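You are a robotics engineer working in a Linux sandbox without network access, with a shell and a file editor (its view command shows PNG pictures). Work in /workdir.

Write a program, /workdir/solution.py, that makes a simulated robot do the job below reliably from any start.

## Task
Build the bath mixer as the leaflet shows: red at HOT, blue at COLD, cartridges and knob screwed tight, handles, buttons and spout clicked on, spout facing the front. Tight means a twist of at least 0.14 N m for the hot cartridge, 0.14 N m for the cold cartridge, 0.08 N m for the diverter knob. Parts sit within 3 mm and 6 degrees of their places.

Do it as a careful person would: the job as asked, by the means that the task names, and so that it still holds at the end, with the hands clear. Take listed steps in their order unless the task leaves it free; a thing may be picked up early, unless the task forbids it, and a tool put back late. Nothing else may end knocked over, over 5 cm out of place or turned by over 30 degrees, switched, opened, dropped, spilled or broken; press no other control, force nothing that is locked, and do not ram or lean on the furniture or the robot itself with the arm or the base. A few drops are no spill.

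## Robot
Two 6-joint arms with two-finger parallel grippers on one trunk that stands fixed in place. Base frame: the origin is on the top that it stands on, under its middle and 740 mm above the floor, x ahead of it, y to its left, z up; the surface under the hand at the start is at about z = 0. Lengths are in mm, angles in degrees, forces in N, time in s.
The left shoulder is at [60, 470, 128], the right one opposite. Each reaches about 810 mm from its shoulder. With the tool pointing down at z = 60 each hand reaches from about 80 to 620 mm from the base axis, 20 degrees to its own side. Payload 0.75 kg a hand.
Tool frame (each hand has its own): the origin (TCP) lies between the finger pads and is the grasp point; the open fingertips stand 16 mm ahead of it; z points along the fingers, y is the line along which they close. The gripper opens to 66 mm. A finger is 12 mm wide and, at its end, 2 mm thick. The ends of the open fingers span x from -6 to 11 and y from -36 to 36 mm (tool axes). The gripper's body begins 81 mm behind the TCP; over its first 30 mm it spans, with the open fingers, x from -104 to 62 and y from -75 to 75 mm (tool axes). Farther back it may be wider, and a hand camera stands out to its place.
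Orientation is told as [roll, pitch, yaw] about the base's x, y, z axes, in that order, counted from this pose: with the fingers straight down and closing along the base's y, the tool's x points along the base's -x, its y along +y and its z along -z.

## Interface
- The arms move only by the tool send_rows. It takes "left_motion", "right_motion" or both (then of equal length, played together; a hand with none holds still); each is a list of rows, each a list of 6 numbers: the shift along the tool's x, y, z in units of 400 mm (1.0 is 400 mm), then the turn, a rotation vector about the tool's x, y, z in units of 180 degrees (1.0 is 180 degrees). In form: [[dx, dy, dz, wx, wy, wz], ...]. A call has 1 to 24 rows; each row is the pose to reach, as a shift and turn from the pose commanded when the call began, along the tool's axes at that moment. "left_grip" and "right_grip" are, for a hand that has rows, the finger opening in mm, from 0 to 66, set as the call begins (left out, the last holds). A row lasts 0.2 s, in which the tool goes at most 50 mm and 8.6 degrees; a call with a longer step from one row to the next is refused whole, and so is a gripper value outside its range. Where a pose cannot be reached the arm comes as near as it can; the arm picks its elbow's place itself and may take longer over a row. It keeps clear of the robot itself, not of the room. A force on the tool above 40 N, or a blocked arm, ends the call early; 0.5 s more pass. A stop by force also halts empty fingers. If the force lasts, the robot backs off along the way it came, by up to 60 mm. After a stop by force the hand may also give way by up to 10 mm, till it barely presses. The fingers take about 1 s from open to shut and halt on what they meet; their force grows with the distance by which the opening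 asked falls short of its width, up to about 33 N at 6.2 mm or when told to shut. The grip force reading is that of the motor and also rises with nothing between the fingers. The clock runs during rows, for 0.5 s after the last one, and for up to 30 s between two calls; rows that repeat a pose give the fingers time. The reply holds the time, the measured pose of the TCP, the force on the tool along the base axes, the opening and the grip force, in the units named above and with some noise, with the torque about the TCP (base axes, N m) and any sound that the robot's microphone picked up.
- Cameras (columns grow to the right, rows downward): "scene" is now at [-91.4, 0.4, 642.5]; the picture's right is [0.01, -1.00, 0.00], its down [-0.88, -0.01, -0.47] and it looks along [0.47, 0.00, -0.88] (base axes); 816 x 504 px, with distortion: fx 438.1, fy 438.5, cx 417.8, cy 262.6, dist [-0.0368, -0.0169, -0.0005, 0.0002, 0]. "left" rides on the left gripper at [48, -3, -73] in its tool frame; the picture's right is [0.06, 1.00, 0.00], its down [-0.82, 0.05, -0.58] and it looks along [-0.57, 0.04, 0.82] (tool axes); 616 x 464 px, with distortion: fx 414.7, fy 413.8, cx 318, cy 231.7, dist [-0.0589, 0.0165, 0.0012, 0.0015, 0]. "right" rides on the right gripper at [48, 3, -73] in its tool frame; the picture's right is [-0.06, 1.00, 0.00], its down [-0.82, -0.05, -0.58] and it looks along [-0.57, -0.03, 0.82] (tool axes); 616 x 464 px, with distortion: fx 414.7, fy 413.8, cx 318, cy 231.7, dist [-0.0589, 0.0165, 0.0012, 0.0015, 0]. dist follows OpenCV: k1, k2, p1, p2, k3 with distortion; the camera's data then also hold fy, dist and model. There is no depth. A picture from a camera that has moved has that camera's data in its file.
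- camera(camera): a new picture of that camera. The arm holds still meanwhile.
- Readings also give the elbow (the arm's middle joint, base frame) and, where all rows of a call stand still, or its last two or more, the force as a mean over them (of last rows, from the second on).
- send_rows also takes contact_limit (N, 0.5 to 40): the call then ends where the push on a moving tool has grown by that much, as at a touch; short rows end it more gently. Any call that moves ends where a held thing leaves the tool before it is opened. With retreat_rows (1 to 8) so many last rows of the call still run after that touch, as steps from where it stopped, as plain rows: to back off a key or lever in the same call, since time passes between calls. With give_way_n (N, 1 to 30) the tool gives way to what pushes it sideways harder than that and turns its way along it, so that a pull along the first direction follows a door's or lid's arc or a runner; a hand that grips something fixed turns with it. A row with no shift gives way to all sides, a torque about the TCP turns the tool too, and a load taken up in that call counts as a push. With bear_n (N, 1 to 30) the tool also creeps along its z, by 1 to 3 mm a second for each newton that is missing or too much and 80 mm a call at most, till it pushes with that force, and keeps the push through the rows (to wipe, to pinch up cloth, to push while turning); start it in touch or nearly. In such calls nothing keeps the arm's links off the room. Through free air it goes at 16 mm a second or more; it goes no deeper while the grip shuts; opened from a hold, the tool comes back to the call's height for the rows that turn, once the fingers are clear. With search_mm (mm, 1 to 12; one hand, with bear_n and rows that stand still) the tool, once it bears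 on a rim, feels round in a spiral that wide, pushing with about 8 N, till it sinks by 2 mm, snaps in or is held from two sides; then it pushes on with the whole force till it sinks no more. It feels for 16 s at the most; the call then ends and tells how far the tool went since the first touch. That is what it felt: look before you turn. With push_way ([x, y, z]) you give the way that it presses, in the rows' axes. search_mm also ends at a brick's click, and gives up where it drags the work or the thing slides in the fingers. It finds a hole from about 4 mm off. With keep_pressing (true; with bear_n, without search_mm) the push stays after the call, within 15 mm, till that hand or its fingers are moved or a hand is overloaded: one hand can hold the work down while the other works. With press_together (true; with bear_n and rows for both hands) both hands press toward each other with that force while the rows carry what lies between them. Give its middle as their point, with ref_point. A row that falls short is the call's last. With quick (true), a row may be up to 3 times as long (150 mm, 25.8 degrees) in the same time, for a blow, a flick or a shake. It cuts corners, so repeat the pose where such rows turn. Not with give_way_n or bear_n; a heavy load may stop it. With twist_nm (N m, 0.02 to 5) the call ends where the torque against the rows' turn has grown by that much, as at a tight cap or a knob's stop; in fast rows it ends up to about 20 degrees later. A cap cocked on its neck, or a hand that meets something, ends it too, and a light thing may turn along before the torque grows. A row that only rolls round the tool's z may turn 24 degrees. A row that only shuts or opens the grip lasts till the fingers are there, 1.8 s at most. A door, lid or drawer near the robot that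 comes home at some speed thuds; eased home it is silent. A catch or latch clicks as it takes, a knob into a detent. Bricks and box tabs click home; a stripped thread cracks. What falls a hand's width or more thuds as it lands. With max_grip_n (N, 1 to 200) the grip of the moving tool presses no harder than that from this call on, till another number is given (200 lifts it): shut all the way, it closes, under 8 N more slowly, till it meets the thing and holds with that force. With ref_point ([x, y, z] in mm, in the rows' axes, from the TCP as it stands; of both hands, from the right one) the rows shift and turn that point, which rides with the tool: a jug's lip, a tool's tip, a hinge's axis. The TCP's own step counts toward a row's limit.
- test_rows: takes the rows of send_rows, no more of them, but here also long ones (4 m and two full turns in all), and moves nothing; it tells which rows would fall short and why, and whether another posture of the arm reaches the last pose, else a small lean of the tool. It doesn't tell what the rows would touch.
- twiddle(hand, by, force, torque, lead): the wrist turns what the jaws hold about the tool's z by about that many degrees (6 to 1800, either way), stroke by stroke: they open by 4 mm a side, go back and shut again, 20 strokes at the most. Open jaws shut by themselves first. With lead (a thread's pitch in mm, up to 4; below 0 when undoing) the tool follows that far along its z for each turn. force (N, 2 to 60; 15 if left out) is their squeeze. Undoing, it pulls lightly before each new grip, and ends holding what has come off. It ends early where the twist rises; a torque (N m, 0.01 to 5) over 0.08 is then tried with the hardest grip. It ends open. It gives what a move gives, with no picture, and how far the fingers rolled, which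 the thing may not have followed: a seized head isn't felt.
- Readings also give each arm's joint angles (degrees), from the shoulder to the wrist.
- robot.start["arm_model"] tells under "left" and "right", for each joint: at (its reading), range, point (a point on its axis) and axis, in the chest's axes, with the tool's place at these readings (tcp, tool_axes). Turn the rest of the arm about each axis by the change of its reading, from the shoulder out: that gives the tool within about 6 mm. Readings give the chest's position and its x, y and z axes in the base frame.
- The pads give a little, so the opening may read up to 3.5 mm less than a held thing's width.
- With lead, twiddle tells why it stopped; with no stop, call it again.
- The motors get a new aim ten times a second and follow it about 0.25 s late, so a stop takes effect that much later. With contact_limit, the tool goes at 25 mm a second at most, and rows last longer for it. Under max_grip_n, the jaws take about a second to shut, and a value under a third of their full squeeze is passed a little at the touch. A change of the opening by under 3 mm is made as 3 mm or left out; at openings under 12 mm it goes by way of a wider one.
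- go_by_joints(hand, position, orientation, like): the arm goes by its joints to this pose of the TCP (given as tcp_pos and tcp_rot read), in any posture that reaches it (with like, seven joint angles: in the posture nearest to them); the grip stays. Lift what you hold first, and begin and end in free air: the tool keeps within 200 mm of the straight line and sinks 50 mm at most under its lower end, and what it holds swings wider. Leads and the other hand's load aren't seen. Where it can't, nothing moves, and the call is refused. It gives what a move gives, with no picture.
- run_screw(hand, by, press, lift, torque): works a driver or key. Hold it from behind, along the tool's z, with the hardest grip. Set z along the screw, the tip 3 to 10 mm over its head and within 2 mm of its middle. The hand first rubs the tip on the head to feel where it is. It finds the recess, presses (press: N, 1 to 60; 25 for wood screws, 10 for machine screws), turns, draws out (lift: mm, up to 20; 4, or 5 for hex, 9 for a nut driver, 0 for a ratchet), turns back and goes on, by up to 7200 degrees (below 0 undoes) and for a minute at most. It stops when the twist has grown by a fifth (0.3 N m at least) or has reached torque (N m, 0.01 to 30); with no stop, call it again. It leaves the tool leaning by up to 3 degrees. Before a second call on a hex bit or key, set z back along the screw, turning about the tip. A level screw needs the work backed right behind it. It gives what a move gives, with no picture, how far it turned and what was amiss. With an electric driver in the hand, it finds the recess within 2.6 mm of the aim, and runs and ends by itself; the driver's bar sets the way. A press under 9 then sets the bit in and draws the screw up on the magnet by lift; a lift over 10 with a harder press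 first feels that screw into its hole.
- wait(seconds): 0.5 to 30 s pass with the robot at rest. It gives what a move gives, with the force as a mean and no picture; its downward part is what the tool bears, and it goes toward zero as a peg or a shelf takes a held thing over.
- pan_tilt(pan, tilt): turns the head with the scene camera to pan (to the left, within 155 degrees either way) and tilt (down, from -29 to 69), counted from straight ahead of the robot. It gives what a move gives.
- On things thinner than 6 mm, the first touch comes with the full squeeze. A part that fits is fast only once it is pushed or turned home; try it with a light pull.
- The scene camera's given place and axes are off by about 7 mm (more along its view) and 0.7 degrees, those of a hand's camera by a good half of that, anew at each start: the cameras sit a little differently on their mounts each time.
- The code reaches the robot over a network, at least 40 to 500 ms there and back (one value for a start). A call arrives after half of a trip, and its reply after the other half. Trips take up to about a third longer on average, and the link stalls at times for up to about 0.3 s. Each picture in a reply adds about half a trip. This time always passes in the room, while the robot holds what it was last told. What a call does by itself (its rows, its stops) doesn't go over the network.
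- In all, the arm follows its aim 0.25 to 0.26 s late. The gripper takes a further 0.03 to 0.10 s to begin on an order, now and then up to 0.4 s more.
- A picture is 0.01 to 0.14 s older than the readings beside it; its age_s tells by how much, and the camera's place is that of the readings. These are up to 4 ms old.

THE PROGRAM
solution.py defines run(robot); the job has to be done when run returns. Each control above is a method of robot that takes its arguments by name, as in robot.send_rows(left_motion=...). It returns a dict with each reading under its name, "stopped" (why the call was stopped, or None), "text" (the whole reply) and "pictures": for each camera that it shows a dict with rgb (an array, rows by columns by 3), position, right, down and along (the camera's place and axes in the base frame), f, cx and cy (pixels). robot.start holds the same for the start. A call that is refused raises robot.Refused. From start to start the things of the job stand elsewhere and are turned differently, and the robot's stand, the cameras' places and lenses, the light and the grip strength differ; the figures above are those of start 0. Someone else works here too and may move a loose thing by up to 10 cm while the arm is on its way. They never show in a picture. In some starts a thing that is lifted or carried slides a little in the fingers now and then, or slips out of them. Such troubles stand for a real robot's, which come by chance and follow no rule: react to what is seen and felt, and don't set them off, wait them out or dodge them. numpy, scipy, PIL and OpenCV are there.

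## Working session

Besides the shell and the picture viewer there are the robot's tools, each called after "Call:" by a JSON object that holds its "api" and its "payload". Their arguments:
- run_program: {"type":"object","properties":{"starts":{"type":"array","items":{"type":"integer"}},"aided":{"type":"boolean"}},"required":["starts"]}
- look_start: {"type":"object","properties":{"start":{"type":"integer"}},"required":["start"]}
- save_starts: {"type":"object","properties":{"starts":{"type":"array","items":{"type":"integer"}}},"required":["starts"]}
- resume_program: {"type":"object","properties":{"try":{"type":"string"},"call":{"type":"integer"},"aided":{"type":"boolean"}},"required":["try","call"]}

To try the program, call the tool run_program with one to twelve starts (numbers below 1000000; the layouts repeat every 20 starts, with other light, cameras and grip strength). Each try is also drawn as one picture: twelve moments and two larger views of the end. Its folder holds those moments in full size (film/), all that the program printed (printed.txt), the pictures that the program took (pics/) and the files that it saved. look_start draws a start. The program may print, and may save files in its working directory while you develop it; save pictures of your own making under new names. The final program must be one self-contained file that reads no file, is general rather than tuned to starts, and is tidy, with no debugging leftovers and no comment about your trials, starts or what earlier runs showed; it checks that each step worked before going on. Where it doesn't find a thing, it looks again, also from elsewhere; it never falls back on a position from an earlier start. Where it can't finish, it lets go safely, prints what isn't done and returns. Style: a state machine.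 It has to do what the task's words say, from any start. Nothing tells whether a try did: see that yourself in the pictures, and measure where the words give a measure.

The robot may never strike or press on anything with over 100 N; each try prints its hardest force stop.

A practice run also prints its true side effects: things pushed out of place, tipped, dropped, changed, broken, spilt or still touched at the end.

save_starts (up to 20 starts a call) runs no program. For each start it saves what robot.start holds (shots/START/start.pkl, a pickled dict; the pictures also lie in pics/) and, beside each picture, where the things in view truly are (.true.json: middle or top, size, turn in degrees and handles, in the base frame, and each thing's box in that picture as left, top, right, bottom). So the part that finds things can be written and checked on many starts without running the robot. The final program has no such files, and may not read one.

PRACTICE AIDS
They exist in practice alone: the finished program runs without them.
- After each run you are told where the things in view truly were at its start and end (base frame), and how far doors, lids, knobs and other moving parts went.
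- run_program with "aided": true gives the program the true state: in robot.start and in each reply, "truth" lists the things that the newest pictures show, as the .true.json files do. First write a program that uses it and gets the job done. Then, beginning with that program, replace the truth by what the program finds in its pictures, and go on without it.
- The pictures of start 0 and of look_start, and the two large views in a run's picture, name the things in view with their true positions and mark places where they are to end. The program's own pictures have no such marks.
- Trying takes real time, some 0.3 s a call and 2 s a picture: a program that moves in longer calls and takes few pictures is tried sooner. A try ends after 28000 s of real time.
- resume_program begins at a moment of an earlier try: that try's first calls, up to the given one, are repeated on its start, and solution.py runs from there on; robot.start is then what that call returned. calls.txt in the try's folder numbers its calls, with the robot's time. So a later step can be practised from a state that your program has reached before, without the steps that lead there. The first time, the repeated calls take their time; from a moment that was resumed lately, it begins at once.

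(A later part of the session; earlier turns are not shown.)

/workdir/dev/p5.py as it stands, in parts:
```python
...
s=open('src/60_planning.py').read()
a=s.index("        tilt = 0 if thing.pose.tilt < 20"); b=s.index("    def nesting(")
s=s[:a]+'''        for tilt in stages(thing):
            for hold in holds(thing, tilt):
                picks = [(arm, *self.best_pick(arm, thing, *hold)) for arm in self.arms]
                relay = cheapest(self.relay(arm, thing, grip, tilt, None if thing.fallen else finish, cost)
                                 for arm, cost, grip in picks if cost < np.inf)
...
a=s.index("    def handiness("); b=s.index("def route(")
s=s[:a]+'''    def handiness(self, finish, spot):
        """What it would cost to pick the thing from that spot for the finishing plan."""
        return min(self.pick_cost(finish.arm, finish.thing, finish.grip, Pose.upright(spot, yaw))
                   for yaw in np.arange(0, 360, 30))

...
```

Call:
{"api": "run_program", "payload": {"starts": [303,305,308,310,315,316,317,318,319,321,327,326]}}

```text
start 303: the program ran to its end; ended at 1415 s after 744 calls; force stops 0; side effects: none; picture: runs/060_start303/film.png
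truly, at the start (base frame, mm): valve seat middle [279.0, 541.0, 6.0], turned -140.0 degrees; valve shroud middle [563.0, 231.0, 14.0], turned -9.0 degrees; valve seat middle [139.0, -9.0, 6.0], turned 147.0 degrees; valve shroud middle [234.0, 350.0, 14.0], turned 127.0 degrees; spout collar middle [185.0, -162.0, 6.0], turned 178.0 degrees; hot cartridge middle [397.0, 417.0, 35.0], turned -91.0 degrees; hot cross handle middle [303.0, 245.0, 14.0], turned -79.0 degrees; hot index button middle [395.0, 312.0, 20.0], turned -91.0 degrees; cold cartridge middle [396.0, 362.0, 35.0], turned -91.0 degrees; cold cross handle middle [104.0, 180.0, 14.0], turned -84.0 degrees; cold index button middle [394.0, 267.0, 20.0], turned -91.0 degrees; bath spout middle [331.0, -281.0, 62.0], turned -79.0 degrees; diverter knob middle [85.0, -318.0, 15.0], turned 81.0 degrees; spout block middle [333.0, -280.0, 36.0], turned -79.0 degrees; cartridge block middle [395.0, 342.0, 9.0], turned -91.0 degrees; mixer leaflet middle [545.0, -91.0, 133.0], turned -84.0 degrees
truly, at the end (base frame, mm): valve shroud middle [308.0, -89.0, 92.0], turned -72.0 degrees; valve shroud middle [308.0, 91.0, 92.0], turned 88.0 degrees; spout collar middle [308.0, 0.0, 84.0], turned 158.0 degrees; hot cross handle middle [308.0, 90.0, 122.0], turned -91.0 degrees; hot index button middle [308.0, 90.0, 137.0], turned -130.0 degrees; cold cross handle middle [308.0, -90.0, 122.0], turned 179.0 degrees; cold index button middle [308.0, -90.0, 137.0], turned 169.0 degrees; bath spout middle [266.0, 0.0, 123.0], turned -90.0 degrees; diverter knob middle [363.0, 0.0, 85.0], turned -169.0 degrees
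hot valve seat: mounted
cold valve seat: mounted
hot cartridge: mounted
cold cartridge: mounted
hot shroud: mounted
cold shroud: mounted
diverter knob: mounted
hot handle: mounted
cold handle: mounted
hot button: mounted
cold button: mounted
collar: mounted
spout: mounted
The mixer is built.

start 305: the program ran to its end; ended at 1726 s after 1013 calls; force stops 0; side effects: none; picture: runs/060_start305/film.png
truly, at the start (base frame, mm): valve seat middle [216.0, 538.0, 6.0], turned -104.0 degrees; valve shroud middle [462.0, 153.0, 14.0], turned -114.0 degrees; valve seat middle [170.0, 149.0, 6.0], turned -88.0 degrees; valve shroud middle [107.0, 94.0, 14.0], turned -59.0 degrees; spout collar middle [313.0, -304.0, 6.0], turned 62.0 degrees; hot cartridge middle [371.0, 486.0, 35.0], turned -91.0 degrees; hot cross handle middle [288.0, 329.0, 14.0], turned -83.0 degrees; hot index button middle [368.0, 381.0, 20.0], turned -91.0 degrees; cold cartridge middle [369.0, 431.0, 35.0], turned -91.0 degrees; cold cross handle middle [76.0, 228.0, 14.0], turned -110.0 degrees; cold index button middle [367.0, 336.0, 20.0], turned -91.0 degrees; bath spout middle [448.0, -222.0, 13.0], turned 94.0 degrees; diverter knob middle [164.0, -221.0, 15.0], turned 95.0 degrees; cartridge block middle [369.0, 411.0, 9.0], turned -91.0 degrees; spout block middle [403.0, -172.0, 36.0], turned -69.0 degrees
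truly, at the end (base frame, mm): valve shroud middle [308.0, 140.0, 92.0], turned -136.0 degrees; valve shroud middle [309.0, -39.0, 92.0], turned -79.0 degrees; spout collar middle [308.0, 50.0, 84.0], turned 105.0 degrees; hot cross handle middle [308.0, 140.0, 122.0], turned -92.0 degrees; hot index button middle [308.0, 140.0, 137.0], turned -152.0 degrees; cold cross handle middle [308.0, -40.0, 122.0], turned -179.0 degrees; cold index button middle [308.0, -40.0, 137.0], turned -151.0 degrees; bath spout middle [266.0, 50.0, 123.0], turned -90.0 degrees; diverter knob middle [363.0, 50.0, 85.0], turned 108.0 degrees; cartridge block middle [369.0, 411.0, 9.0], turned -91.0 degrees
hot valve seat: mounted
cold valve seat: mounted
hot cartridge: mounted
cold cartridge: the part slipped out of the hand
cold cartridge: the part is not screwed home
cold cartridge: mounted
hot shroud: mounted
cold shroud: mounted
diverter knob: mounted
hot handle: mounted
cold handle: mounted
hot button: mounted
cold button: mounted
collar: mounted
spout: mounted
The mixer is built.

start 308: the program ran to its end; ended at 1433 s after 801 calls; force stops 0; side effects: none; picture: runs/060_start308/film.png
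truly, at the start (base frame, mm): valve seat middle [247.0, 3.0, 6.0], turned 74.0 degrees; valve shroud middle [479.0, 416.0, 14.0], turned -88.0 degrees; valve seat middle [281.0, 271.0, 6.0], turned 105.0 degrees; valve shroud middle [498.0, 215.0, 14.0], turned -103.0 degrees; spout collar middle [312.0, -412.0, 6.0], turned -32.0 degrees; hot cartridge middle [382.0, 371.0, 35.0], turned -104.0 degrees; hot cross handle middle [163.0, 341.0, 14.0], turned -104.0 degrees; hot index button middle [357.0, 269.0, 20.0], turned -104.0 degrees; cold cartridge middle [369.0, 317.0, 35.0], turned -104.0 degrees; cold cross handle middle [169.0, 249.0, 14.0], turned -94.0 degrees; cold index button middle [347.0, 225.0, 20.0], turned -104.0 degrees; bath spout middle [377.0, -257.0, 62.0], turned -72.0 degrees; diverter knob middle [193.0, -279.0, 15.0], turned 50.0 degrees; bath mixer body middle [370.0, 0.0, 42.0], turned -90.0 degrees; cartridge block middle [364.0, 298.0, 9.0], turned -104.0 degrees; spout block middle [379.0, -256.0, 36.0], turned -72.0 degrees
truly, at the end (base frame, mm): valve shroud middle [358.0, 89.0, 92.0], turned -148.0 degrees; valve shroud middle [357.0, -90.0, 92.0], turned -144.0 degrees; spout collar middle [357.0, 0.0, 84.0], turned 8.0 degrees; hot cross handle middle [358.0, 90.0, 122.0], turned -90.0 degrees; hot index button middle [358.0, 90.0, 137.0], turned -144.0 degrees; cold cross handle middle [358.0, -90.0, 122.0], turned -178.0 degrees; cold index button middle [358.0, -90.0, 137.0], turned -144.0 degrees; bath spout middle [316.0, -1.0, 123.0], turned -89.0 degrees; diverter knob middle [413.0, 0.0, 85.0], turned -151.0 degrees
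hot valve seat: mounted
cold valve seat: mounted
hot cartridge: mounted
cold cartridge: mounted
hot shroud: mounted
cold shroud: mounted
diverter knob: mounted
hot handle: mounted
cold handle: mounted
hot button: mounted
cold button: mounted
collar: mounted
spout: the part stopped 25 mm short
spout: mounted
The mixer is built.

start 310: the program ran to its end; ended at 1663 s after 836 calls; force stops 0; side effects: none; picture: runs/060_start310/film.png
truly, at the start (base frame, mm): valve seat middle [297.0, 469.0, 6.0], turned 129.0 degrees; valve shroud middle [170.0, 33.0, 14.0], turned -132.0 degrees; valve seat middle [261.0, 389.0, 6.0], turned 58.0 degrees; valve shroud middle [499.0, 13.0, 14.0], turned 67.0 degrees; spout collar middle [195.0, -80.0, 6.0], turned -96.0 degrees; hot cartridge middle [509.0, 414.0, 35.0], turned -116.0 degrees; hot cross handle middle [168.0, 261.0, 14.0], turned -128.0 degrees; hot index button middle [462.0, 320.0, 20.0], turned -116.0 degrees; cold cartridge middle [484.0, 365.0, 35.0], turned -116.0 degrees; cold cross handle middle [348.0, 296.0, 14.0], turned -63.0 degrees; cold index button middle [442.0, 279.0, 20.0], turned -116.0 degrees; bath spout middle [419.0, -311.0, 62.0], turned -119.0 degrees; diverter knob middle [155.0, -161.0, 15.0], turned 72.0 degrees; spout block middle [420.0, -312.0, 36.0], turned -119.0 degrees; cartridge block middle [475.0, 347.0, 9.0], turned -116.0 degrees; bath mixer body middle [370.0, 0.0, 42.0], turned -90.0 degrees
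truly, at the end (base frame, mm): valve shroud middle [358.0, 89.0, 92.0], turned -132.0 degrees; valve shroud middle [358.0, -90.0, 92.0], turned 21.0 degrees; spout collar middle [358.0, -1.0, 84.0], turned -75.0 degrees; hot cross handle middle [358.0, 90.0, 122.0], turned -91.0 degrees; hot index button middle [358.0, 90.0, 137.0], turned -177.0 degrees; cold cross handle middle [358.0, -90.0, 122.0], turned -179.0 degrees; cold index button middle [358.0, -90.0, 137.0], turned -157.0 degrees; bath spout middle [316.0, 0.0, 123.0], turned -90.0 degrees; diverter knob middle [413.0, 0.0, 85.0], turned -153.0 degrees
hot valve seat: mounted
cold valve seat: mounted
hot cartridge: mounted
cold cartridge: mounted
hot shroud: mounted
cold shroud: mounted
diverter knob: mounted
hot handle: mounted
cold handle: mounted
hot button: mounted
cold button: mounted
collar: mounted
spout: mounted
The mixer is built.

start 315: the program ran to its end; ended at 1202 s after 769 calls; force stops 0; side effects: none; picture: runs/060_start315/film.png
truly, at the start (base frame, mm): valve seat middle [395.0, 140.0, 6.0], turned -127.0 degrees; valve shroud middle [216.0, 233.0, 14.0], turned 100.0 degrees; valve seat middle [506.0, 244.0, 6.0], turned -58.0 degrees; valve shroud middle [518.0, 145.0, 14.0], turned 65.0 degrees; spout collar middle [307.0, -499.0, 6.0], turned -151.0 degrees; hot cartridge middle [396.0, 361.0, 35.0], turned -86.0 degrees; hot cross handle middle [196.0, 316.0, 14.0], turned 129.0 degrees; hot index button middle [402.0, 256.0, 20.0], turned -86.0 degrees; cold cartridge middle [399.0, 306.0, 35.0], turned -86.0 degrees; cold cross handle middle [155.0, 104.0, 14.0], turned -106.0 degrees; cold index button middle [405.0, 211.0, 20.0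], turned -86.0 degrees; bath spout middle [469.0, -298.0, 62.0], turned -108.0 degrees; diverter knob middle [322.0, -326.0, 15.0], turned 167.0 degrees; bath mixer body middle [370.0, -50.0, 42.0], turned -90.0 degrees; cartridge block middle [400.0, 286.0, 9.0], turned -86.0 degrees; spout block middle [471.0, -298.0, 36.0], turned -108.0 degrees
truly, at the end (base frame, mm): valve shroud middle [359.0, 40.0, 92.0], turned 100.0 degrees; valve shroud middle [358.0, -139.0, 92.0], turned 40.0 degrees; spout collar middle [358.0, -49.0, 84.0], turned -91.0 degrees; hot cross handle middle [358.0, 40.0, 122.0], turned 179.0 degrees; hot index button middle [358.0, 40.0, 137.0], turned -125.0 degrees; cold cross handle middle [358.0, -140.0, 122.0], turned 0.0 degrees; cold index button middle [358.0, -140.0, 137.0], turned -128.0 degrees; bath spout middle [316.0, -50.0, 123.0], turned -89.0 degrees; diverter knob middle [413.0, -50.0, 85.0], turned -77.0 degrees
hot valve seat: mounted
cold valve seat: mounted
hot cartridge: mounted
cold cartridge: mounted
hot shroud: mounted
cold shroud: mounted
diverter knob: mounted
hot handle: mounted
cold handle: mounted
hot button: mounted
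cold button: mounted
collar: mounted
spout: mounted
The mixer is built.

start 316: the program ran to its end; ended at 1531 s after 837 calls; force stops 1, the hardest at 40 N; side effects: none; picture: runs/060_start316/film.png
truly, at the start (base frame, mm): valve seat middle [260.0, 210.0, 6.0], turned -69.0 degrees; valve shroud middle [391.0, 429.0, 14.0], turned 127.0 degrees; valve seat middle [493.0, 5.0, 6.0], turned 166.0 degrees; valve shroud middle [195.0, -27.0, 14.0], turned 178.0 degrees; spout collar middle [126.0, -222.0, 6.0], turned 45.0 degrees; hot cartridge middle [349.0, 322.0, 35.0], turned -53.0 degrees; hot cross handle middle [158.0, 269.0, 14.0], turned -124.0 degrees; hot index button middle [412.0, 238.0, 20.0], turned -53.0 degrees; cold cartridge middle [382.0, 278.0, 35.0], turned -53.0 degrees; cold cross handle middle [200.0, 65.0, 14.0], turned -59.0 degrees; cold index button middle [440.0, 202.0, 20.0], turned -53.0 degrees; bath spout middle [455.0, -330.0, 62.0], turned -79.0 degrees; diverter knob middle [285.0, -412.0, 15.0], turned 48.0 degrees; bath mixer body middle [370.0, -100.0, 42.0], turned -90.0 degrees; cartridge block middle [394.0, 262.0, 9.0], turned -53.0 degrees; spout block middle [456.0, -329.0, 36.0], turned -79.0 degrees
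truly, at the end (base frame, mm): valve shroud middle [357.0, -10.0, 92.0], turned 86.0 degrees; valve shroud middle [357.0, -190.0, 92.0], turned 179.0 degrees; spout collar middle [357.0, -100.0, 84.0], turned 24.0 degrees; hot cross handle middle [358.0, -10.0, 122.0], turned 91.0 degrees; hot index button middle [358.0, -10.0, 137.0], turned 42.0 degrees; cold cross handle middle [358.0, -190.0, 122.0], turned -91.0 degrees; cold index button middle [358.0, -190.0, 137.0], turned -93.0 degrees; bath spout middle [316.0, -100.0, 123.0], turned -90.0 degrees; diverter knob middle [413.0, -100.0, 85.0], turned -180.0 degrees
hot valve seat: mounted
cold valve seat: mounted
hot cartridge: mounted
cold cartridge: mounted
hot shroud: mounted
cold shroud: mounted
diverter knob: the part is not as it was seen
diverter knob: mounted
hot handle: mounted
cold handle: mounted
hot button: the part is not pressed home
hot button: mounted
cold button: mounted
collar: mounted
spout: mounted
The mixer is built.

start 317: the program ran to its end; ended at 1291 s after 766 calls; force stops 0; side effects: none; picture: runs/060_start317/film.png
truly, at the start (base frame, mm): valve seat middle [533.0, 321.0, 6.0], turned -142.0 degrees; valve shroud middle [168.0, 0.0, 14.0], turned -147.0 degrees; valve seat middle [251.0, 327.0, 6.0], turned -123.0 degrees; valve shroud middle [231.0, 83.0, 14.0], turned -112.0 degrees; spout collar middle [160.0, -325.0, 6.0], turned -32.0 degrees; hot cartridge middle [347.0, 311.0, 35.0], turned -94.0 degrees; hot cross handle middle [170.0, 256.0, 14.0], turned -87.0 degrees; hot index button middle [340.0, 206.0, 20.0], turned -94.0 degrees; cold cartridge middle [343.0, 256.0, 35.0], turned -94.0 degrees; cold cross handle middle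 [250.0, 205.0, 14.0], turned -91.0 degrees; cold index button middle [337.0, 161.0, 20.0], turned -94.0 degrees; bath spout middle [494.0, -343.0, 62.0], turned -92.0 degrees; diverter knob middle [328.0, -253.0, 15.0], turned -92.0 degrees; bath mixer body middle [370.0, -50.0, 42.0], turned -90.0 degrees; cartridge block middle [342.0, 236.0, 9.0], turned -94.0 degrees; mixer leaflet middle [604.0, 62.0, 133.0], turned -94.0 degrees
truly, at the end (base frame, mm): valve shroud middle [358.0, -139.0, 92.0], turned -150.0 degrees; valve shroud middle [358.0, 41.0, 92.0], turned -112.0 degrees; spout collar middle [359.0, -50.0, 84.0], turned -30.0 degrees; hot cross handle middle [358.0, 40.0, 122.0], turned -91.0 degrees; hot index button middle [358.0, 40.0, 137.0], turned -112.0 degrees; cold cross handle middle [358.0, -140.0, 122.0], turned -179.0 degrees; cold index button middle [358.0, -140.0, 137.0], turned -114.0 degrees; bath spout middle [316.0, -50.0, 123.0], turned -89.0 degrees; diverter knob middle [413.0, -50.0, 85.0], turned 71.0 degrees
hot valve seat: mounted
cold valve seat: mounted
hot cartridge: mounted
cold cartridge: mounted
hot shroud: mounted
cold shroud: mounted
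diverter knob: mounted
hot handle: mounted
cold handle: mounted
hot button: mounted
cold button: mounted
collar: mounted
spout: mounted
The mixer is built.

start 318: the program ran to its end; ended at 1291 s after 836 calls; force stops 1, the hardest at 40 N; side effects: none; picture: runs/060_start318/film.png
truly, at the start (base frame, mm): valve seat middle [461.0, 228.0, 6.0], turned 56.0 degrees; valve shroud middle [307.0, 471.0, 14.0], turned 117.0 degrees; valve seat middle [190.0, 284.0, 6.0], turned 122.0 degrees; valve shroud middle [518.0, 456.0, 14.0], turned -142.0 degrees; spout collar middle [214.0, -54.0, 6.0], turned 121.0 degrees; hot cartridge middle [342.0, 379.0, 35.0], turned -74.0 degrees; hot cross handle middle [202.0, 356.0, 14.0], turned -107.0 degrees; hot index button middle [370.0, 278.0, 20.0], turned -74.0 degrees; cold cartridge middle [357.0, 326.0, 35.0], turned -74.0 degrees; cold cross handle middle [123.0, 192.0, 14.0], turned -117.0 degrees; cold index button middle [382.0, 234.0, 20.0], turned -74.0 degrees; bath spout middle [386.0, -285.0, 62.0], turned -123.0 degrees; diverter knob middle [145.0, -342.0, 15.0], turned -128.0 degrees; spout block middle [388.0, -286.0, 36.0], turned -123.0 degrees; cartridge block middle [362.0, 307.0, 9.0], turned -74.0 degrees
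truly, at the end (base frame, mm): valve shroud middle [357.0, 91.0, 92.0], turned 57.0 degrees; valve shroud middle [357.0, -90.0, 92.0], turned 158.0 degrees; spout collar middle [357.0, 0.0, 84.0], turned 121.0 degrees; hot cross handle middle [358.0, 90.0, 122.0], turned -91.0 degrees; hot index button middle [358.0, 90.0, 137.0], turned -113.0 degrees; cold cross handle middle [358.0, -90.0, 122.0], turned -178.0 degrees; cold index button middle [358.0, -90.0, 137.0], turned -114.0 degrees; bath spout middle [316.0, -1.0, 123.0], turned -89.0 degrees; diverter knob middle [413.0, 0.0, 85.0], turned -2.0 degrees
hot valve seat: mounted
cold valve seat: mounted
hot cartridge: mounted
cold cartridge: mounted
hot shroud: mounted
cold shroud: mounted
diverter knob: mounted
hot handle: the part is not as it was seen
hot handle: mounted
cold handle: mounted
hot button: mounted
cold button: mounted
collar: the part is 3 mm aside, -0 mm high, 0 degrees askew
collar: mounted
spout: mounted
The mixer is built.

start 319: the program ran to its end; ended at 1573 s after 816 calls; force stops 0; side effects: none; picture: runs/060_start319/film.png
truly, at the start (base frame, mm): valve seat middle [135.0, 142.0, 6.0], turned 117.0 degrees; valve shroud middle [499.0, 230.0, 14.0], turned 117.0 degrees; valve seat middle [543.0, 77.0, 6.0], turned 113.0 degrees; valve shroud middle [388.0, 442.0, 14.0], turned -19.0 degrees; spout collar middle [217.0, 59.0, 6.0], turned -74.0 degrees; hot cartridge middle [403.0, 348.0, 35.0], turned -88.0 degrees; hot cross handle middle [252.0, 345.0, 14.0], turned -92.0 degrees; hot index button middle [407.0, 243.0, 20.0], turned -88.0 degrees; cold cartridge middle [405.0, 293.0, 35.0], turned -88.0 degrees; cold cross handle middle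 [256.0, 191.0, 14.0], turned -119.0 degrees; cold index button middle [409.0, 198.0, 20.0], turned -88.0 degrees; diverter knob middle [241.0, -427.0, 15.0], turned -173.0 degrees; bath mixer body middle [370.0, -50.0, 42.0], turned -90.0 degrees; cartridge block middle [406.0, 273.0, 9.0], turned -88.0 degrees; spout block middle [439.0, -344.0, 36.0], turned -101.0 degrees; mixer leaflet middle [710.0, 29.0, 133.0], turned -91.0 degrees
truly, at the end (base frame, mm): valve shroud middle [357.0, -141.0, 92.0], turned 78.0 degrees; valve shroud middle [358.0, 41.0, 92.0], turned -77.0 degrees; spout collar middle [357.0, -49.0, 84.0], turned -91.0 degrees; hot cross handle middle [358.0, 40.0, 122.0], turned -90.0 degrees; hot index button middle [358.0, 40.0, 137.0], turned -127.0 degrees; cold cross handle middle [358.0, -140.0, 122.0], turned -179.0 degrees; cold index button middle [358.0, -140.0, 137.0], turned -128.0 degrees; bath spout middle [316.0, -50.0, 123.0], turned -90.0 degrees; diverter knob middle [413.0, -50.0, 85.0], turned -20.0 degrees
hot valve seat: mounted
cold valve seat: mounted
hot cartridge: mounted
cold cartridge: mounted
hot shroud: mounted
cold shroud: the part is not under the hand
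cold shroud: the part is not as it was seen
cold shroud: mounted
diverter knob: mounted
hot handle: mounted
cold handle: mounted
hot button: mounted
cold button: mounted
collar: mounted
spout: mounted
The mixer is built.

start 321: the program ran to its end; ended at 1446 s after 946 calls; force stops 0; side effects: none; picture: runs/060_start321/film.png
truly, at the start (base frame, mm): valve seat middle [469.0, 150.0, 6.0], turned 105.0 degrees; valve shroud middle [526.0, 240.0, 14.0], turned -83.0 degrees; valve seat middle [264.0, 302.0, 6.0], turned -25.0 degrees; valve shroud middle [213.0, 92.0, 14.0], turned -138.0 degrees; spout collar middle [220.0, -194.0, 6.0], turned 45.0 degrees; hot cartridge middle [399.0, 348.0, 35.0], turned -89.0 degrees; hot cross handle middle [134.0, 287.0, 14.0], turned -127.0 degrees; hot index button middle [401.0, 243.0, 20.0], turned -89.0 degrees; cold cartridge middle [400.0, 293.0, 35.0], turned -89.0 degrees; cold cross handle middle [252.0, 203.0, 14.0], turned -86.0 degrees; cold index button middle [402.0, 198.0, 20.0], turned -89.0 degrees; bath spout middle [400.0, -443.0, 13.0], turned 38.0 degrees; diverter knob middle [105.0, -347.0, 15.0], turned -180.0 degrees; bath mixer body middle [370.0, -50.0, 42.0], turned -90.0 degrees; cartridge block middle [400.0, 273.0, 9.0], turned -89.0 degrees; mixer leaflet middle [643.0, -68.0, 133.0], turned -82.0 degrees
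truly, at the end (base frame, mm): valve shroud middle [357.0, 41.0, 92.0], turned -122.0 degrees; valve shroud middle [357.0, -139.0, 92.0], turned -158.0 degrees; spout collar middle [357.0, -50.0, 84.0], turned 45.0 degrees; hot cross handle middle [358.0, 40.0, 122.0], turned -90.0 degrees; hot index button middle [358.0, 40.0, 137.0], turned -128.0 degrees; cold cross handle middle [358.0, -140.0, 122.0], turned -178.0 degrees; cold index button middle [358.0, -140.0, 137.0], turned -130.0 degrees; bath spout middle [316.0, -50.0, 123.0], turned -90.0 degrees; diverter knob middle [413.0, -50.0, 85.0], turned -93.0 degrees
hot valve seat: mounted
cold valve seat: mounted
hot cartridge: mounted
cold cartridge: the part slipped out of the hand
cold cartridge: mounted
hot shroud: mounted
cold shroud: mounted
diverter knob: mounted
hot handle: mounted
cold handle: mounted
hot button: mounted
cold button: mounted
collar: mounted
spout: mounted
The mixer is built.

start 327: the program ran to its end; ended at 1687 s after 668 calls; force stops 0; side effects: none; picture: runs/060_start327/film.png
truly, at the start (base frame, mm): valve seat middle [552.0, 124.0, 6.0], turned -89.0 degrees; valve shroud middle [309.0, 417.0, 14.0], turned 33.0 degrees; valve seat middle [527.0, 36.0, 6.0], turned -171.0 degrees; valve shroud middle [200.0, -248.0, 14.0], turned -23.0 degrees; spout collar middle [229.0, -28.0, 6.0], turned -65.0 degrees; hot cartridge middle [409.0, 269.0, 35.0], turned -92.0 degrees; hot cross handle middle [304.0, 229.0, 14.0], turned -81.0 degrees; hot index button middle [405.0, 164.0, 20.0], turned -92.0 degrees; cold cartridge middle [407.0, 214.0, 35.0], turned -92.0 degrees; cold cross handle middle [141.0, 64.0, 14.0], turned 108.0 degrees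; cold index button middle [403.0, 119.0, 20.0], turned -92.0 degrees; bath spout middle [458.0, -449.0, 13.0], turned 48.0 degrees; diverter knob middle [331.0, -316.0, 15.0], turned -154.0 degrees; bath mixer body middle [370.0, -100.0, 42.0], turned -90.0 degrees; cartridge block middle [406.0, 194.0, 9.0], turned -92.0 degrees; spout block middle [458.0, -376.0, 36.0], turned -122.0 degrees
truly, at the end (base frame, mm): valve shroud middle [309.0, 417.0, 14.0], turned 33.0 degrees; valve seat middle [358.0, -10.0, 71.0], turned -2.0 degrees; valve shroud middle [200.0, -248.0, 14.0], turned -23.0 degrees; spout collar middle [229.0, -28.0, 6.0], turned -65.0 degrees; hot cartridge middle [409.0, 269.0, 35.0], turned -92.0 degrees; hot cross handle middle [304.0, 229.0, 14.0], turned -81.0 degrees; hot index button middle [405.0, 164.0, 20.0], turned -92.0 degrees; cold cartridge middle [407.0, 214.0, 35.0], turned -92.0 degrees; cold cross handle middle [141.0, 64.0, 14.0], turned 108.0 degrees; cold index button middle [403.0, 119.0, 20.0], turned -92.0 degrees; bath spout middle [458.0, -449.0, 13.0], turned 48.0 degrees; diverter knob middle [331.0, -316.0, 15.0], turned -154.0 degrees
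hot valve seat: the part is 4 mm aside, 18 mm high, 0 degrees askew
hot valve seat: no hand can take the part
hot valve seat: the part is not on the body
hot valve seat: no hand can take the part
hot valve seat: no hand can take the part
hot valve seat: the part is not as it was seen
hot valve seat: the part is not in sight
hot valve seat: the part is not as it was seen
hot valve seat: no hand can take the part
hot valve seat: the part is not under the hand
hot valve seat: the part is not as it was seen
hot valve seat: no hand can take the part
hot valve seat: the part is not as it was seen
hot valve seat: the part is not under the hand
hot valve seat: the part is not as it was seen
hot valve seat: the part is not as it was seen
hot valve seat: no hand can take the part
hot valve seat: the part is not in sight
hot valve seat: no hand can take the part
hot valve seat: no hand can take the part
hot valve seat: no hand can take the part
hot valve seat: no hand can take the part
hot valve seat: the part is not as it was seen
hot valve seat: the part is not under the hand
hot valve seat: the part is not as it was seen
hot valve seat: the part is not as it was seen
hot valve seat: the part is not as it was seen
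hot valve seat: the part is not in sight
hot valve seat: no grip: the hand was 1 mm off, the jaws 0 mm apart
hot valve seat: the part is not as it was seen
hot valve seat: the part is not as it was seen
hot valve seat: the part is not as it was seen
Not done: hot valve seat, cold valve seat, hot cartridge, cold cartridge, hot shroud, cold shroud, diverter knob, hot handle, cold handle, hot button, cold button, collar, spout

start 326: the program ran to its end; ended at 1241 s after 750 calls; force stops 0; side effects: none; picture: runs/060_start326/film.png
truly, at the start (base frame, mm): valve seat middle [306.0, 327.0, 6.0], turned -149.0 degrees; valve shroud middle [180.0, -134.0, 14.0], turned 84.0 degrees; valve seat middle [148.0, 172.0, 6.0], turned -118.0 degrees; valve shroud middle [523.0, 301.0, 14.0], turned 156.0 degrees; spout collar middle [179.0, -214.0, 6.0], turned 40.0 degrees; hot cartridge middle [351.0, 253.0, 35.0], turned -95.0 degrees; hot cross handle middle [190.0, 275.0, 14.0], turned -93.0 degrees; hot index button middle [341.0, 148.0, 20.0], turned -95.0 degrees; cold cartridge middle [345.0, 198.0, 35.0], turned -95.0 degrees; cold cross handle middle [237.0, 138.0, 14.0], turned 43.0 degrees; cold index button middle [337.0, 104.0, 20.0], turned -95.0 degrees; diverter knob middle [121.0, -313.0, 15.0], turned -113.0 degrees; bath mixer body middle [320.0, -100.0, 42.0], turned -90.0 degrees; cartridge block middle [344.0, 178.0, 9.0], turned -95.0 degrees; mixer leaflet middle [554.0, 23.0, 133.0], turned -89.0 degrees; spout block middle [392.0, -349.0, 36.0], turned -97.0 degrees
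truly, at the end (base frame, mm): valve shroud middle [308.0, -190.0, 92.0], turned 83.0 degrees; valve shroud middle [309.0, -10.0, 92.0], turned -148.0 degrees; spout collar middle [308.0, -100.0, 84.0], turned 20.0 degrees; hot cross handle middle [308.0, -10.0, 122.0], turned -91.0 degrees; hot index button middle [308.0, -10.0, 137.0], turned -115.0 degrees; cold cross handle middle [308.0, -190.0, 122.0], turned 1.0 degrees; cold index button middle [308.0, -190.0, 137.0], turned -125.0 degrees; bath spout middle [266.0, -98.0, 123.0], turned -93.0 degrees; diverter knob middle [363.0, -100.0, 85.0], turned -33.0 degrees; spout block middle [389.0, -350.0, 36.0], turned -98.0 degrees
hot valve seat: mounted
cold valve seat: mounted
hot cartridge: mounted
cold cartridge: mounted
hot shroud: mounted
cold shroud: mounted
diverter knob: mounted
hot handle: mounted
cold handle: mounted
hot button: mounted
cold button: mounted
collar: mounted
spout: mounted
The mixer is built.
```

```bash
cd /workdir/dev; export OMP_NUM_THREADS=1; cp -r src src_060; cp ../solution.py final_060.py; ls ../runs/060_start327/pics | grep png | head -40 | tr '\n' ' '; sed -n 1,75p ../runs/060_start327/calls.txt | cut -c1-150
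```

```text
000_left.png 000_right.png 000_scene.png 008_scene.png 012_left.png 015_left.png 022_right.png 025_right.png 030_scene.png 033_scene.png 035_scene.png 040_left.png 045_left.png 053_left.png 058_left.png 070_left.png 074_left.png 079_scene.png 081_scene.png 083_scene.png 088_left.png 091_left.png 098_left.png 103_left.png 130_right.png 133_right.png 139_right.png 144_right.png 145_right.png 146_right.png 156_right.png 161_right.png 165_right.png 171_right.png 178_scene.png 180_scene.png 182_scene.png 184_scene.png 186_scene.png 188_scene.png 1 5.7 s send_rows
2 8.5 s send_rows
3 13.9 s send_rows
4 16.8 s send_rows
5 17.9 s pan_tilt
6 18.0 s camera
7 24.8 s send_rows
8 28.2 s send_rows
9 28.3 s camera
10 32.1 s send_rows
11 32.2 s camera
12 37.9 s send_rows
13 41.4 s send_rows
14 46.8 s send_rows
15 49.6 s send_rows
16 49.7 s camera
17 53.3 s send_rows
18 53.5 s camera
19 59.2 s send_rows
20 62.0 s send_rows
21 63.1 s pan_tilt
22 63.2 s camera
23 70.9 s pan_tilt
24 71.0 s camera
25 74.4 s pan_tilt
26 74.5 s camera
27 87.3 s send_rows
28 89.1 s send_rows
29 90.3 s send_rows
30 90.5 s camera
31 94.7 s send_rows
32 96.7 s send_rows
33 98.2 s send_rows
34 98.3 s camera
35 99.5 s send_rows
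36 100.7 s send_rows
37 101.7 s send_rows
38 103.0 s send_rows
39 104.3 s send_rows
40 105.5 s send_rows
41 105.6 s camera
42 107.7 s send_rows
43 111.3 s send_rows
44 112.5 s send_rows
45 112.6 s camera
46 114.1 s send_rows
47 115.3 s send_rows
48 116.3 s send_rows
49 117.3 s send_rows
50 118.3 s send_rows
51 119.9 s send_rows
52 121.2 s send_rows
53 122.4 s send_rows
54 123.6 s send_rows
55 123.7 s camera
56 125.0 s send_rows
57 126.0 s send_rows
58 127.2 s send_rows
59 127.3 s camera
60 138.0 s send_rows
61 141.1 s send_rows
62 142.5 s pan_tilt
63 142.6 s camera
64 146.3 s pan_tilt
65 146.4 s camera
66 149.7 s pan_tilt
67 149.8 s camera
68 160.6 s send_rows
69 162.8 s send_rows
70 164.0 s send_rows
71 164.1 s camera
72 169.3 s send_rows
73 169.4 s camera
74 170.6 s send_rows
75 171.8 s send_rows
```

```bash
cd /workdir/dev; python3 - <<'E'
import cv2,numpy as np
ims=[cv2.imread('/workdir/runs/060_start327/pics/%s_left.png'%k) for k in ('058','070','074','088')]
ims=[cv2.resize(((i/255.)**.6*255).astype(np.uint8)[0:300,110:510],None,fx=2,fy=2) for i in ims]
cv2.imwrite('/workdir/pics/a.png',np.vstack([np.hstack(ims[:2]),np.hstack(ims[2:])]))
E
sed -n 1,175p src/35_parts.py
```

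```text
# ---------------------------------------------------------------- the loose things
# A thing's frame lies at the foot of its axis, with z up as it is mounted.

RED, BLUE = 1, -1


@dataclass(eq=False)
class Shape:
    """What a thing looks like and how it is held."""
    name: str
    height: float
    solids: list
    edges: list                 # curves that are fixed on it
    rounds: list                # rods, with their end radius, whose flanks show
    paints: dict                # for each of its paints, points that have it
    marked: np.ndarray = None   # points that are red or blue
    period: float = 0.0         # turned by this angle it looks the same; 0 if it is round
    width: float = 0.0          # between the jaws
    tips: float = 0.0           # how high on it the fingertips are
    seat: float = 3.4           # where along the tool's x its axis lies
    jaws: float = 0.0           # the tool's yaw on it, give or take the period
    crown: tuple = ()           # the opening and the height at which fingertips can push it down
    fallen: tuple = ()          # rotation vectors that tip it into the other ways in which it can lie

    def outline(self, eye):
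        edges = np.vstack(self.edges)
        curves = [flanks(rod, eye, flank_points(rod, eye), end_r) for rod, end_r in self.rounds]
        across = np.abs(edges[:, 3:] @ unit(eye - self.middle)) < 0.92
        return seen_past(np.vstack([edges[across], *curves]), self.solids, eye)

    def at(self, pose):
        return [solid.at(pose) for solid in self.solids]

    @cached_property
    def hull(self):
        return np.vstack([solid.skin() for solid in self.solids])

    @cached_property
    def span(self):
        return float(np.ptp(self.hull, axis=0).max())

    @cached_property
    def middle(self):
        return (self.hull.min(0) + self.hull.max(0)) / 2

    def resting(self, R, level=0.0):
        """Its pose, with its middle over the origin, when it lies on that level with these axes."""
        return Pose(Z * (level - (self.hull @ R.T)[:, 2].min()) - R @ self.middle * [1, 1, 0], R)


def flank_points(rod, eye):
    """How many points to set on a flank; close to the eye, they go by the angle that it fills."""
    sight = eye - rod.middle
    angle = norm(np.cross(rod.b - rod.a, sight)) / (sight @ sight)
    return max(2, int(40 * angle if norm(sight) < 100 else rod.length / 4))


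def spokes(points):
    return [(Rod(a * [0.42, 0.42, 1], a, 3.6), 5.25) for a in points]


def bend(x, z, r, start):
    a = np.radians(start + np.linspace(0, 90, 5))
    return np.c_[x + r * np.cos(a), 0 * a, z + r * np.sin(a)]


def slab(name, length, width, height, posts=(), holes=()):
    """A wooden block."""
    top = np.array([[1, 1, 0], [-1, 1, 0], [-1, -1, 0], [1, -1, 0]]) * [length / 2, width / 2, 0] + height * Z
    solid = Box(Pose(height / 2 * Z), (length / 2 - 0.8, width / 2 - 0.8, height / 2 - 0.8))
    margins = [[x, y, height] for x in np.linspace(-0.42, 0.42, 7) * length for y in (-0.36 * width, 0.36 * width)]
    edges = [polygon(top, 14), polygon(top * [1, 1, 0], 10)] + list(holes)
    edges += [circle(post.r, post.b[2], 12, *post.b[:2]) for post in posts]
    return Shape(name, height, [solid, *posts], edges, [(post, None) for post in posts],
                 {"wood": np.array(margins)}, period=360 if posts else 180)


SEAT = Shape("valve seat", 12, [Rod.post(9.65, 0, 12)],
             [circle(9.75, 12, 32), circle(9.75, 0.4, 32), circle(4.9, 12, 16), circle(4.9, 0, 16)],
             [(Rod.post(9.75, 0, 12), None)],
             {"black": corners(8, 6, 8)}, width=19.5, tips=6, fallen=(90 * Y,))
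SHROUD = Shape("shroud", 28, [Rod.post(20.4, 0, 28)],
               [circle(20.7, 28, 48), circle(5.1, 28, 20), circle(21, 0.5, 24), circle(21, 22.1, 24),
                circle(15, 0, 32)], [(Rod.post(21, 0, 28), None)],
               {"chrome": np.vstack([corners(8, 11, 28), corners(12, 17, 28), corners(4, 4, 14), corners(4, 4, 21)])},
               width=42, tips=12, crown=(22, 28), fallen=(90 * Y, 180 * Y))
COLLAR = Shape("collar", 11, [Rod(a, a + 11 * Z, 4.2) for a in corners(20, 15, 0)],
               [circle(19.3, 10.5, 48), circle(19.5, 0.3, 32), circle(12.1, 11, 24), circle(10.6, 9.5, 24),
                circle(10.5, 0, 24)], [],
               {"brass": corners(12, 15.5, 9)}, width=39, tips=4, fallen=(90 * Y, 180 * Y))
KNOB = Shape("diverter knob", 29, [Rod.post(13.2, 14.5, 26.5), Rod.post(10.9, 26.5, 29), Rod.post(7.6, 0, 14.5)],
             [polygon(corners(12, 14, 26.5), 3, 0.2), polygon(corners(12, 14, 14.5), 3, 0.2),
              polygon(corners(12, 11.5, 29), 2, 0.3), circle(7.8, 0, 24), circle(3.5, 0, 12)],
             [(Rod.post(7.8, 0, 14.5), None), (Rod.post(13.8, 14.5, 26.5), None)],
             {"white": np.vstack([corners(4, 3, 26), corners(8, 9, 26)]), "chrome": corners(8, 7, 20)},
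             period=30, width=27, tips=17, seat=0, jaws=15, fallen=(66 * Y, 90 * rotation(15 * Z) @ Y, 180 * Y))
CARTRIDGE = Shape("cartridge", 58,
                  [Rod.post(11.9, 17, 31), Rod.post(3.9, 31, 57), Rod.post(13.1, 12, 17), Rod.post(9.7, 0, 12)],
                  [polygon(corners(6, 13.85, 31, 30), 7), polygon(corners(6, 13.85, 17.1, 30), 4),
                   circle(13.25, 12, 32), circle(2.8, 58, 8), circle(9.8, 0.5, 16)]
                  + [line(a, a + 14 * Z, 2, 0.3) for a in corners(6, 13.85, 17, 30)],
                  [(Rod.post(4, 31, 56), None), (Rod.post(9.8, 0, 12), None)],
                  {"brass": np.vstack([corners(8, 8, 27), [[0, 0, 38], [0, 0, 48]]])}, corners(24, 13.3, 14),
                  period=60, width=24, tips=21, seat=0, jaws=30, fallen=(95 * X, 95 * Y))
HANDLE = Shape("handle", 27,
               [Rod.post(10.8, 0, 27)] + [Rod(s.a, s.b * [1.1, 1.1, 1], 3.6) for s, _ in spokes(corners(4, 26, 19.6))],
               [circle(10.9, 27, 40), circle(5.5, 27, 20), circle(11.5, 1.3, 24), circle(11.5, 8, 24),
                circle(4.6, 0, 20)]
               + [line(a - b, a + b, 3, 0) for a, b in zip(corners(4, 28.6, 20.5), corners(4, 1.3, 0, 90))],
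               spokes(corners(4, 26, 19.6)),
               {"chrome": np.vstack([corners(4, r, 22) for r in (15, 19, 23)] + [corners(4, 8.3, 27, 45)])},
               corners(24, 11.5, 4.5), period=90, width=22, tips=12, seat=3.9, jaws=45, crown=(13, 27),
               fallen=(44 * Y, 58 * unit(X + Y), 180 * Y))
BUTTON = Shape("button", 17, [Rod.post(10, 7, 16), Rod.post(3.9, 0, 7)],
               [circle(10.5, 15.5, 32), circle(9, 17, 16), circle(10.5, 7, 32), circle(4, 0, 20)],
               [(Rod.post(10.5, 7, 15.5), None), (Rod.post(4, 0, 7), None)],
               {"coloured": np.vstack([corners(3, 2, 14), corners(6, 6, 14)])}, corners(6, 5, 14),
               width=21, tips=9, crown=(6, 17), fallen=(47 * Y, 90 * Y, 180 * Y))

PIPE = np.vstack([[0, 0, 34.5], bend(-26.3, 70.7, 26.6, 0), bend(-70.8, 82.8, 14.4, 90), [-85, 0, 67]])
SPOUT = Shape("spout", 108,
              [Rod(a, b, 10.3) for a, b in zip(PIPE, PIPE[1:])] + [Rod.post(14.5, 22, 30.5), Rod.post(9.4, 0, 35)],
              [circle(14.8, 22, 40), circle(12, 34.6, 32), circle(11, 34.6, 32), circle(11, 67, 24, -85),
               circle(10.1, 6.2, 24), circle(10.1, 8.8, 24)],
              [(Rod(a, b, 11), None) for a, b in zip(PIPE, PIPE[1:])]
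              + [(Rod.post(9.8, 2, 22), None), (Rod.post(15, 22, 30), None)],
              {"chrome": np.vstack([PIPE[1:9], line(*PIPE[0:2], 4)[:, :3], line(*PIPE[5:7], 4)[:, :3]]),
               "brass": np.vstack([corners(3, 3, z) for z in (2, 12, 16)])},
              period=360, width=22, tips=40, jaws=180, crown=(24, 33), fallen=(92 * X, -92 * X))

CARTRIDGE_BLOCK = slab("cartridge block", 200, 60, 18)
SPOUT_BLOCK = slab("spout block", 130, 70, 27, [Rod.post(9, 27, 72, -46)], [circle(10.6, 27, 32, 40)])
NESTS = {CARTRIDGE_BLOCK: {CARTRIDGE: 6, BUTTON: 11}, SPOUT_BLOCK: {SPOUT: 5}}     # how high parts stand in them
SPOUT_NEST = Pose([40, 0, 5])
STOCK = {CARTRIDGE_BLOCK: 1, SPOUT_BLOCK: 1, SPOUT: 1, CARTRIDGE: 2, BUTTON: 2, COLLAR: 1, KNOB: 1,
         SEAT: 2, SHROUD: 2, HANDLE: 2}


@dataclass(eq=False)
class Thing:
    shape: Shape
    pose: Pose
    score: float = 0.0          # how well it matched the picture, from 0 to 1
    support: float = 0.0        # the share of its outline that lay on edges
    fit: Fit = None
    redness: float = 0.0        # above 0 if it looks marked red, below if blue
    colour: int = 0             # RED or BLUE once a hand camera has seen the mark
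    moves: int = 0              # how often it has been set down on the way
    doubts: int = 0             # how often the last look before the grip has not shown it

    def note_colour(self, redness):
        self.redness = redness
        if abs(redness) > 0.1:
            self.colour = RED if redness > 0 else BLUE

    @property
    def fallen(self):
        return self.pose.tilt > 20

    @property
    def evidence(self):
        return self.support + min(abs(self.redness), 0.3) / 2

    @property
    def merit(self):
        return self.score + self.evidence

    @property
    def solids(self):
        return self.shape.at(self.pose)

    @property
    def middle(self):
        return self.pose(self.shape.middle)
```

View /workdir/pics/a.png

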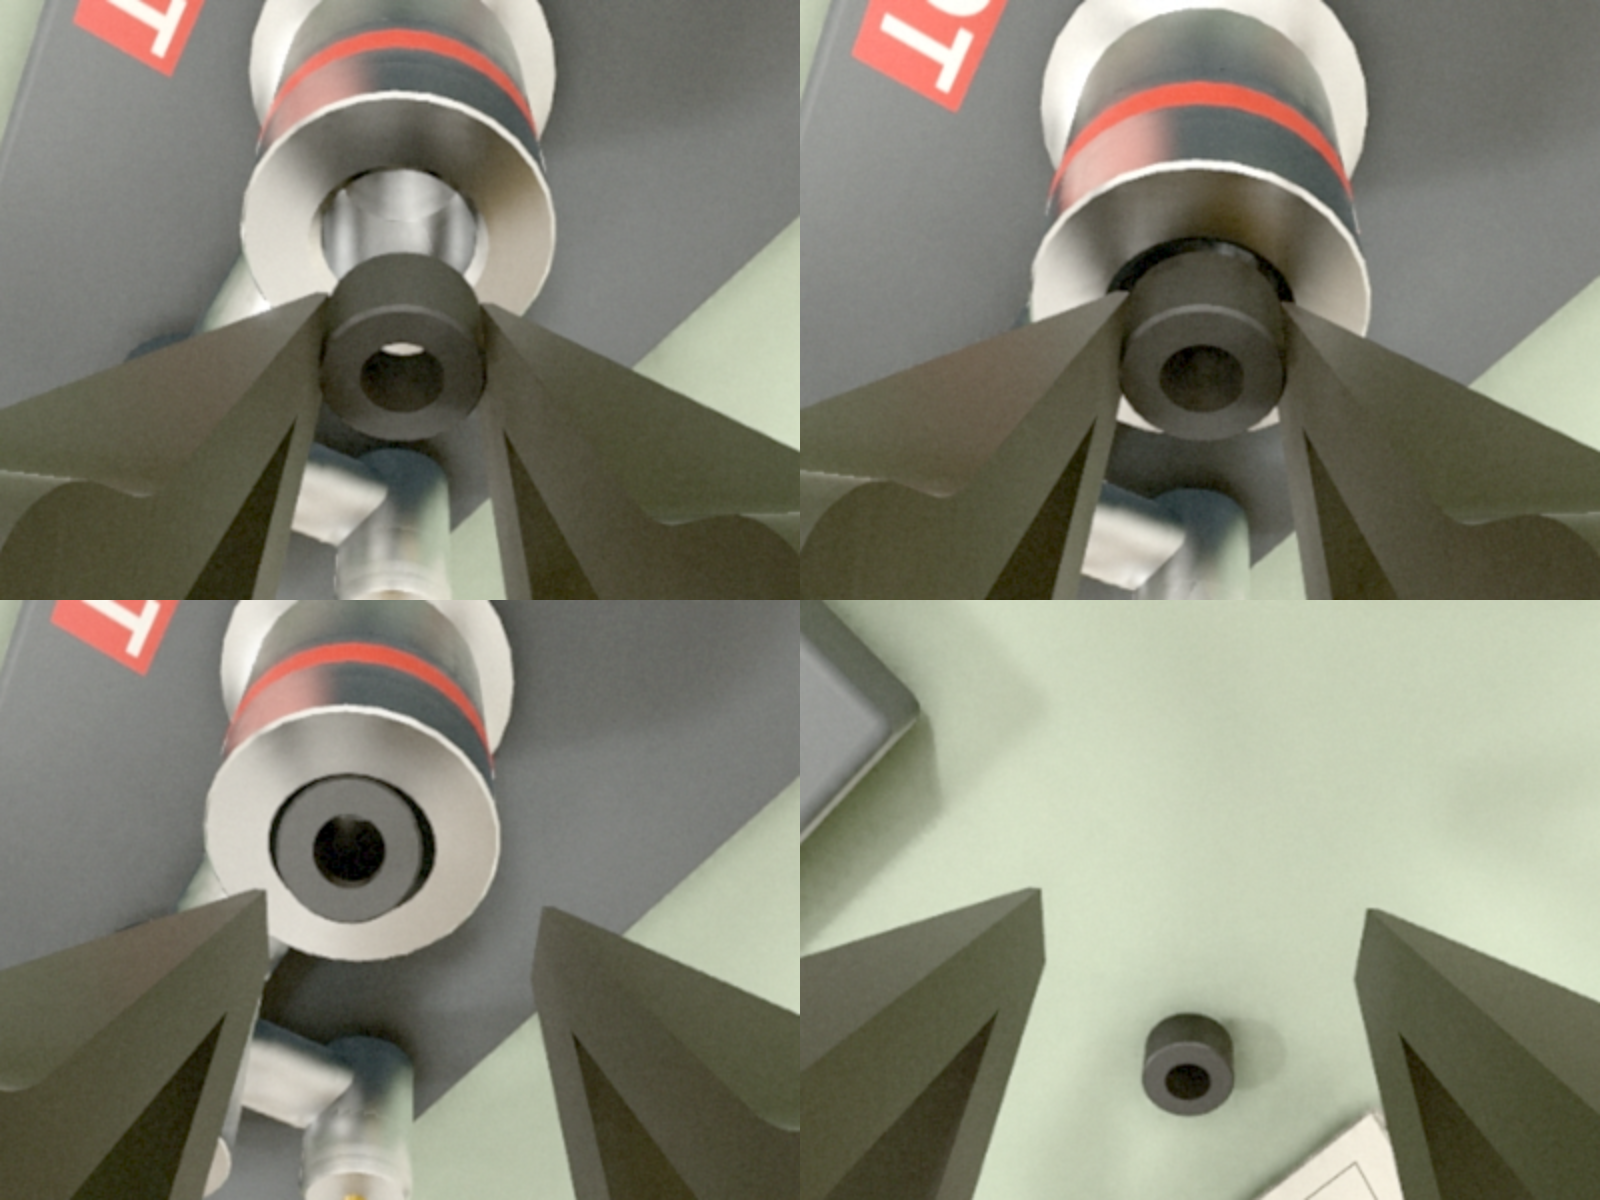

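```bash
cd /workdir/dev; python3 - <<'E'
import cv2,numpy as np
ks=('103_left','130_right','139_right','144_right','156_right','161_right','165_right','171_right','074_left')
ims=[cv2.imread('/workdir/runs/060_start327/pics/%s.png'%k) for k in ks]
ims=[cv2.putText(cv2.resize(((i/255.)**.6*255).astype(np.uint8)[0:300,110:510],None,fx=1.4,fy=1.4),k,(5,20),0,.6,(0,255,255),2) for i,k in zip(ims,ks)]
cv2.imwrite('/workdir/pics/a.png',np.vstack([np.hstack(ims[i:i+3]) for i in (0,3,6)]))
E
```

```text
(no output)
```

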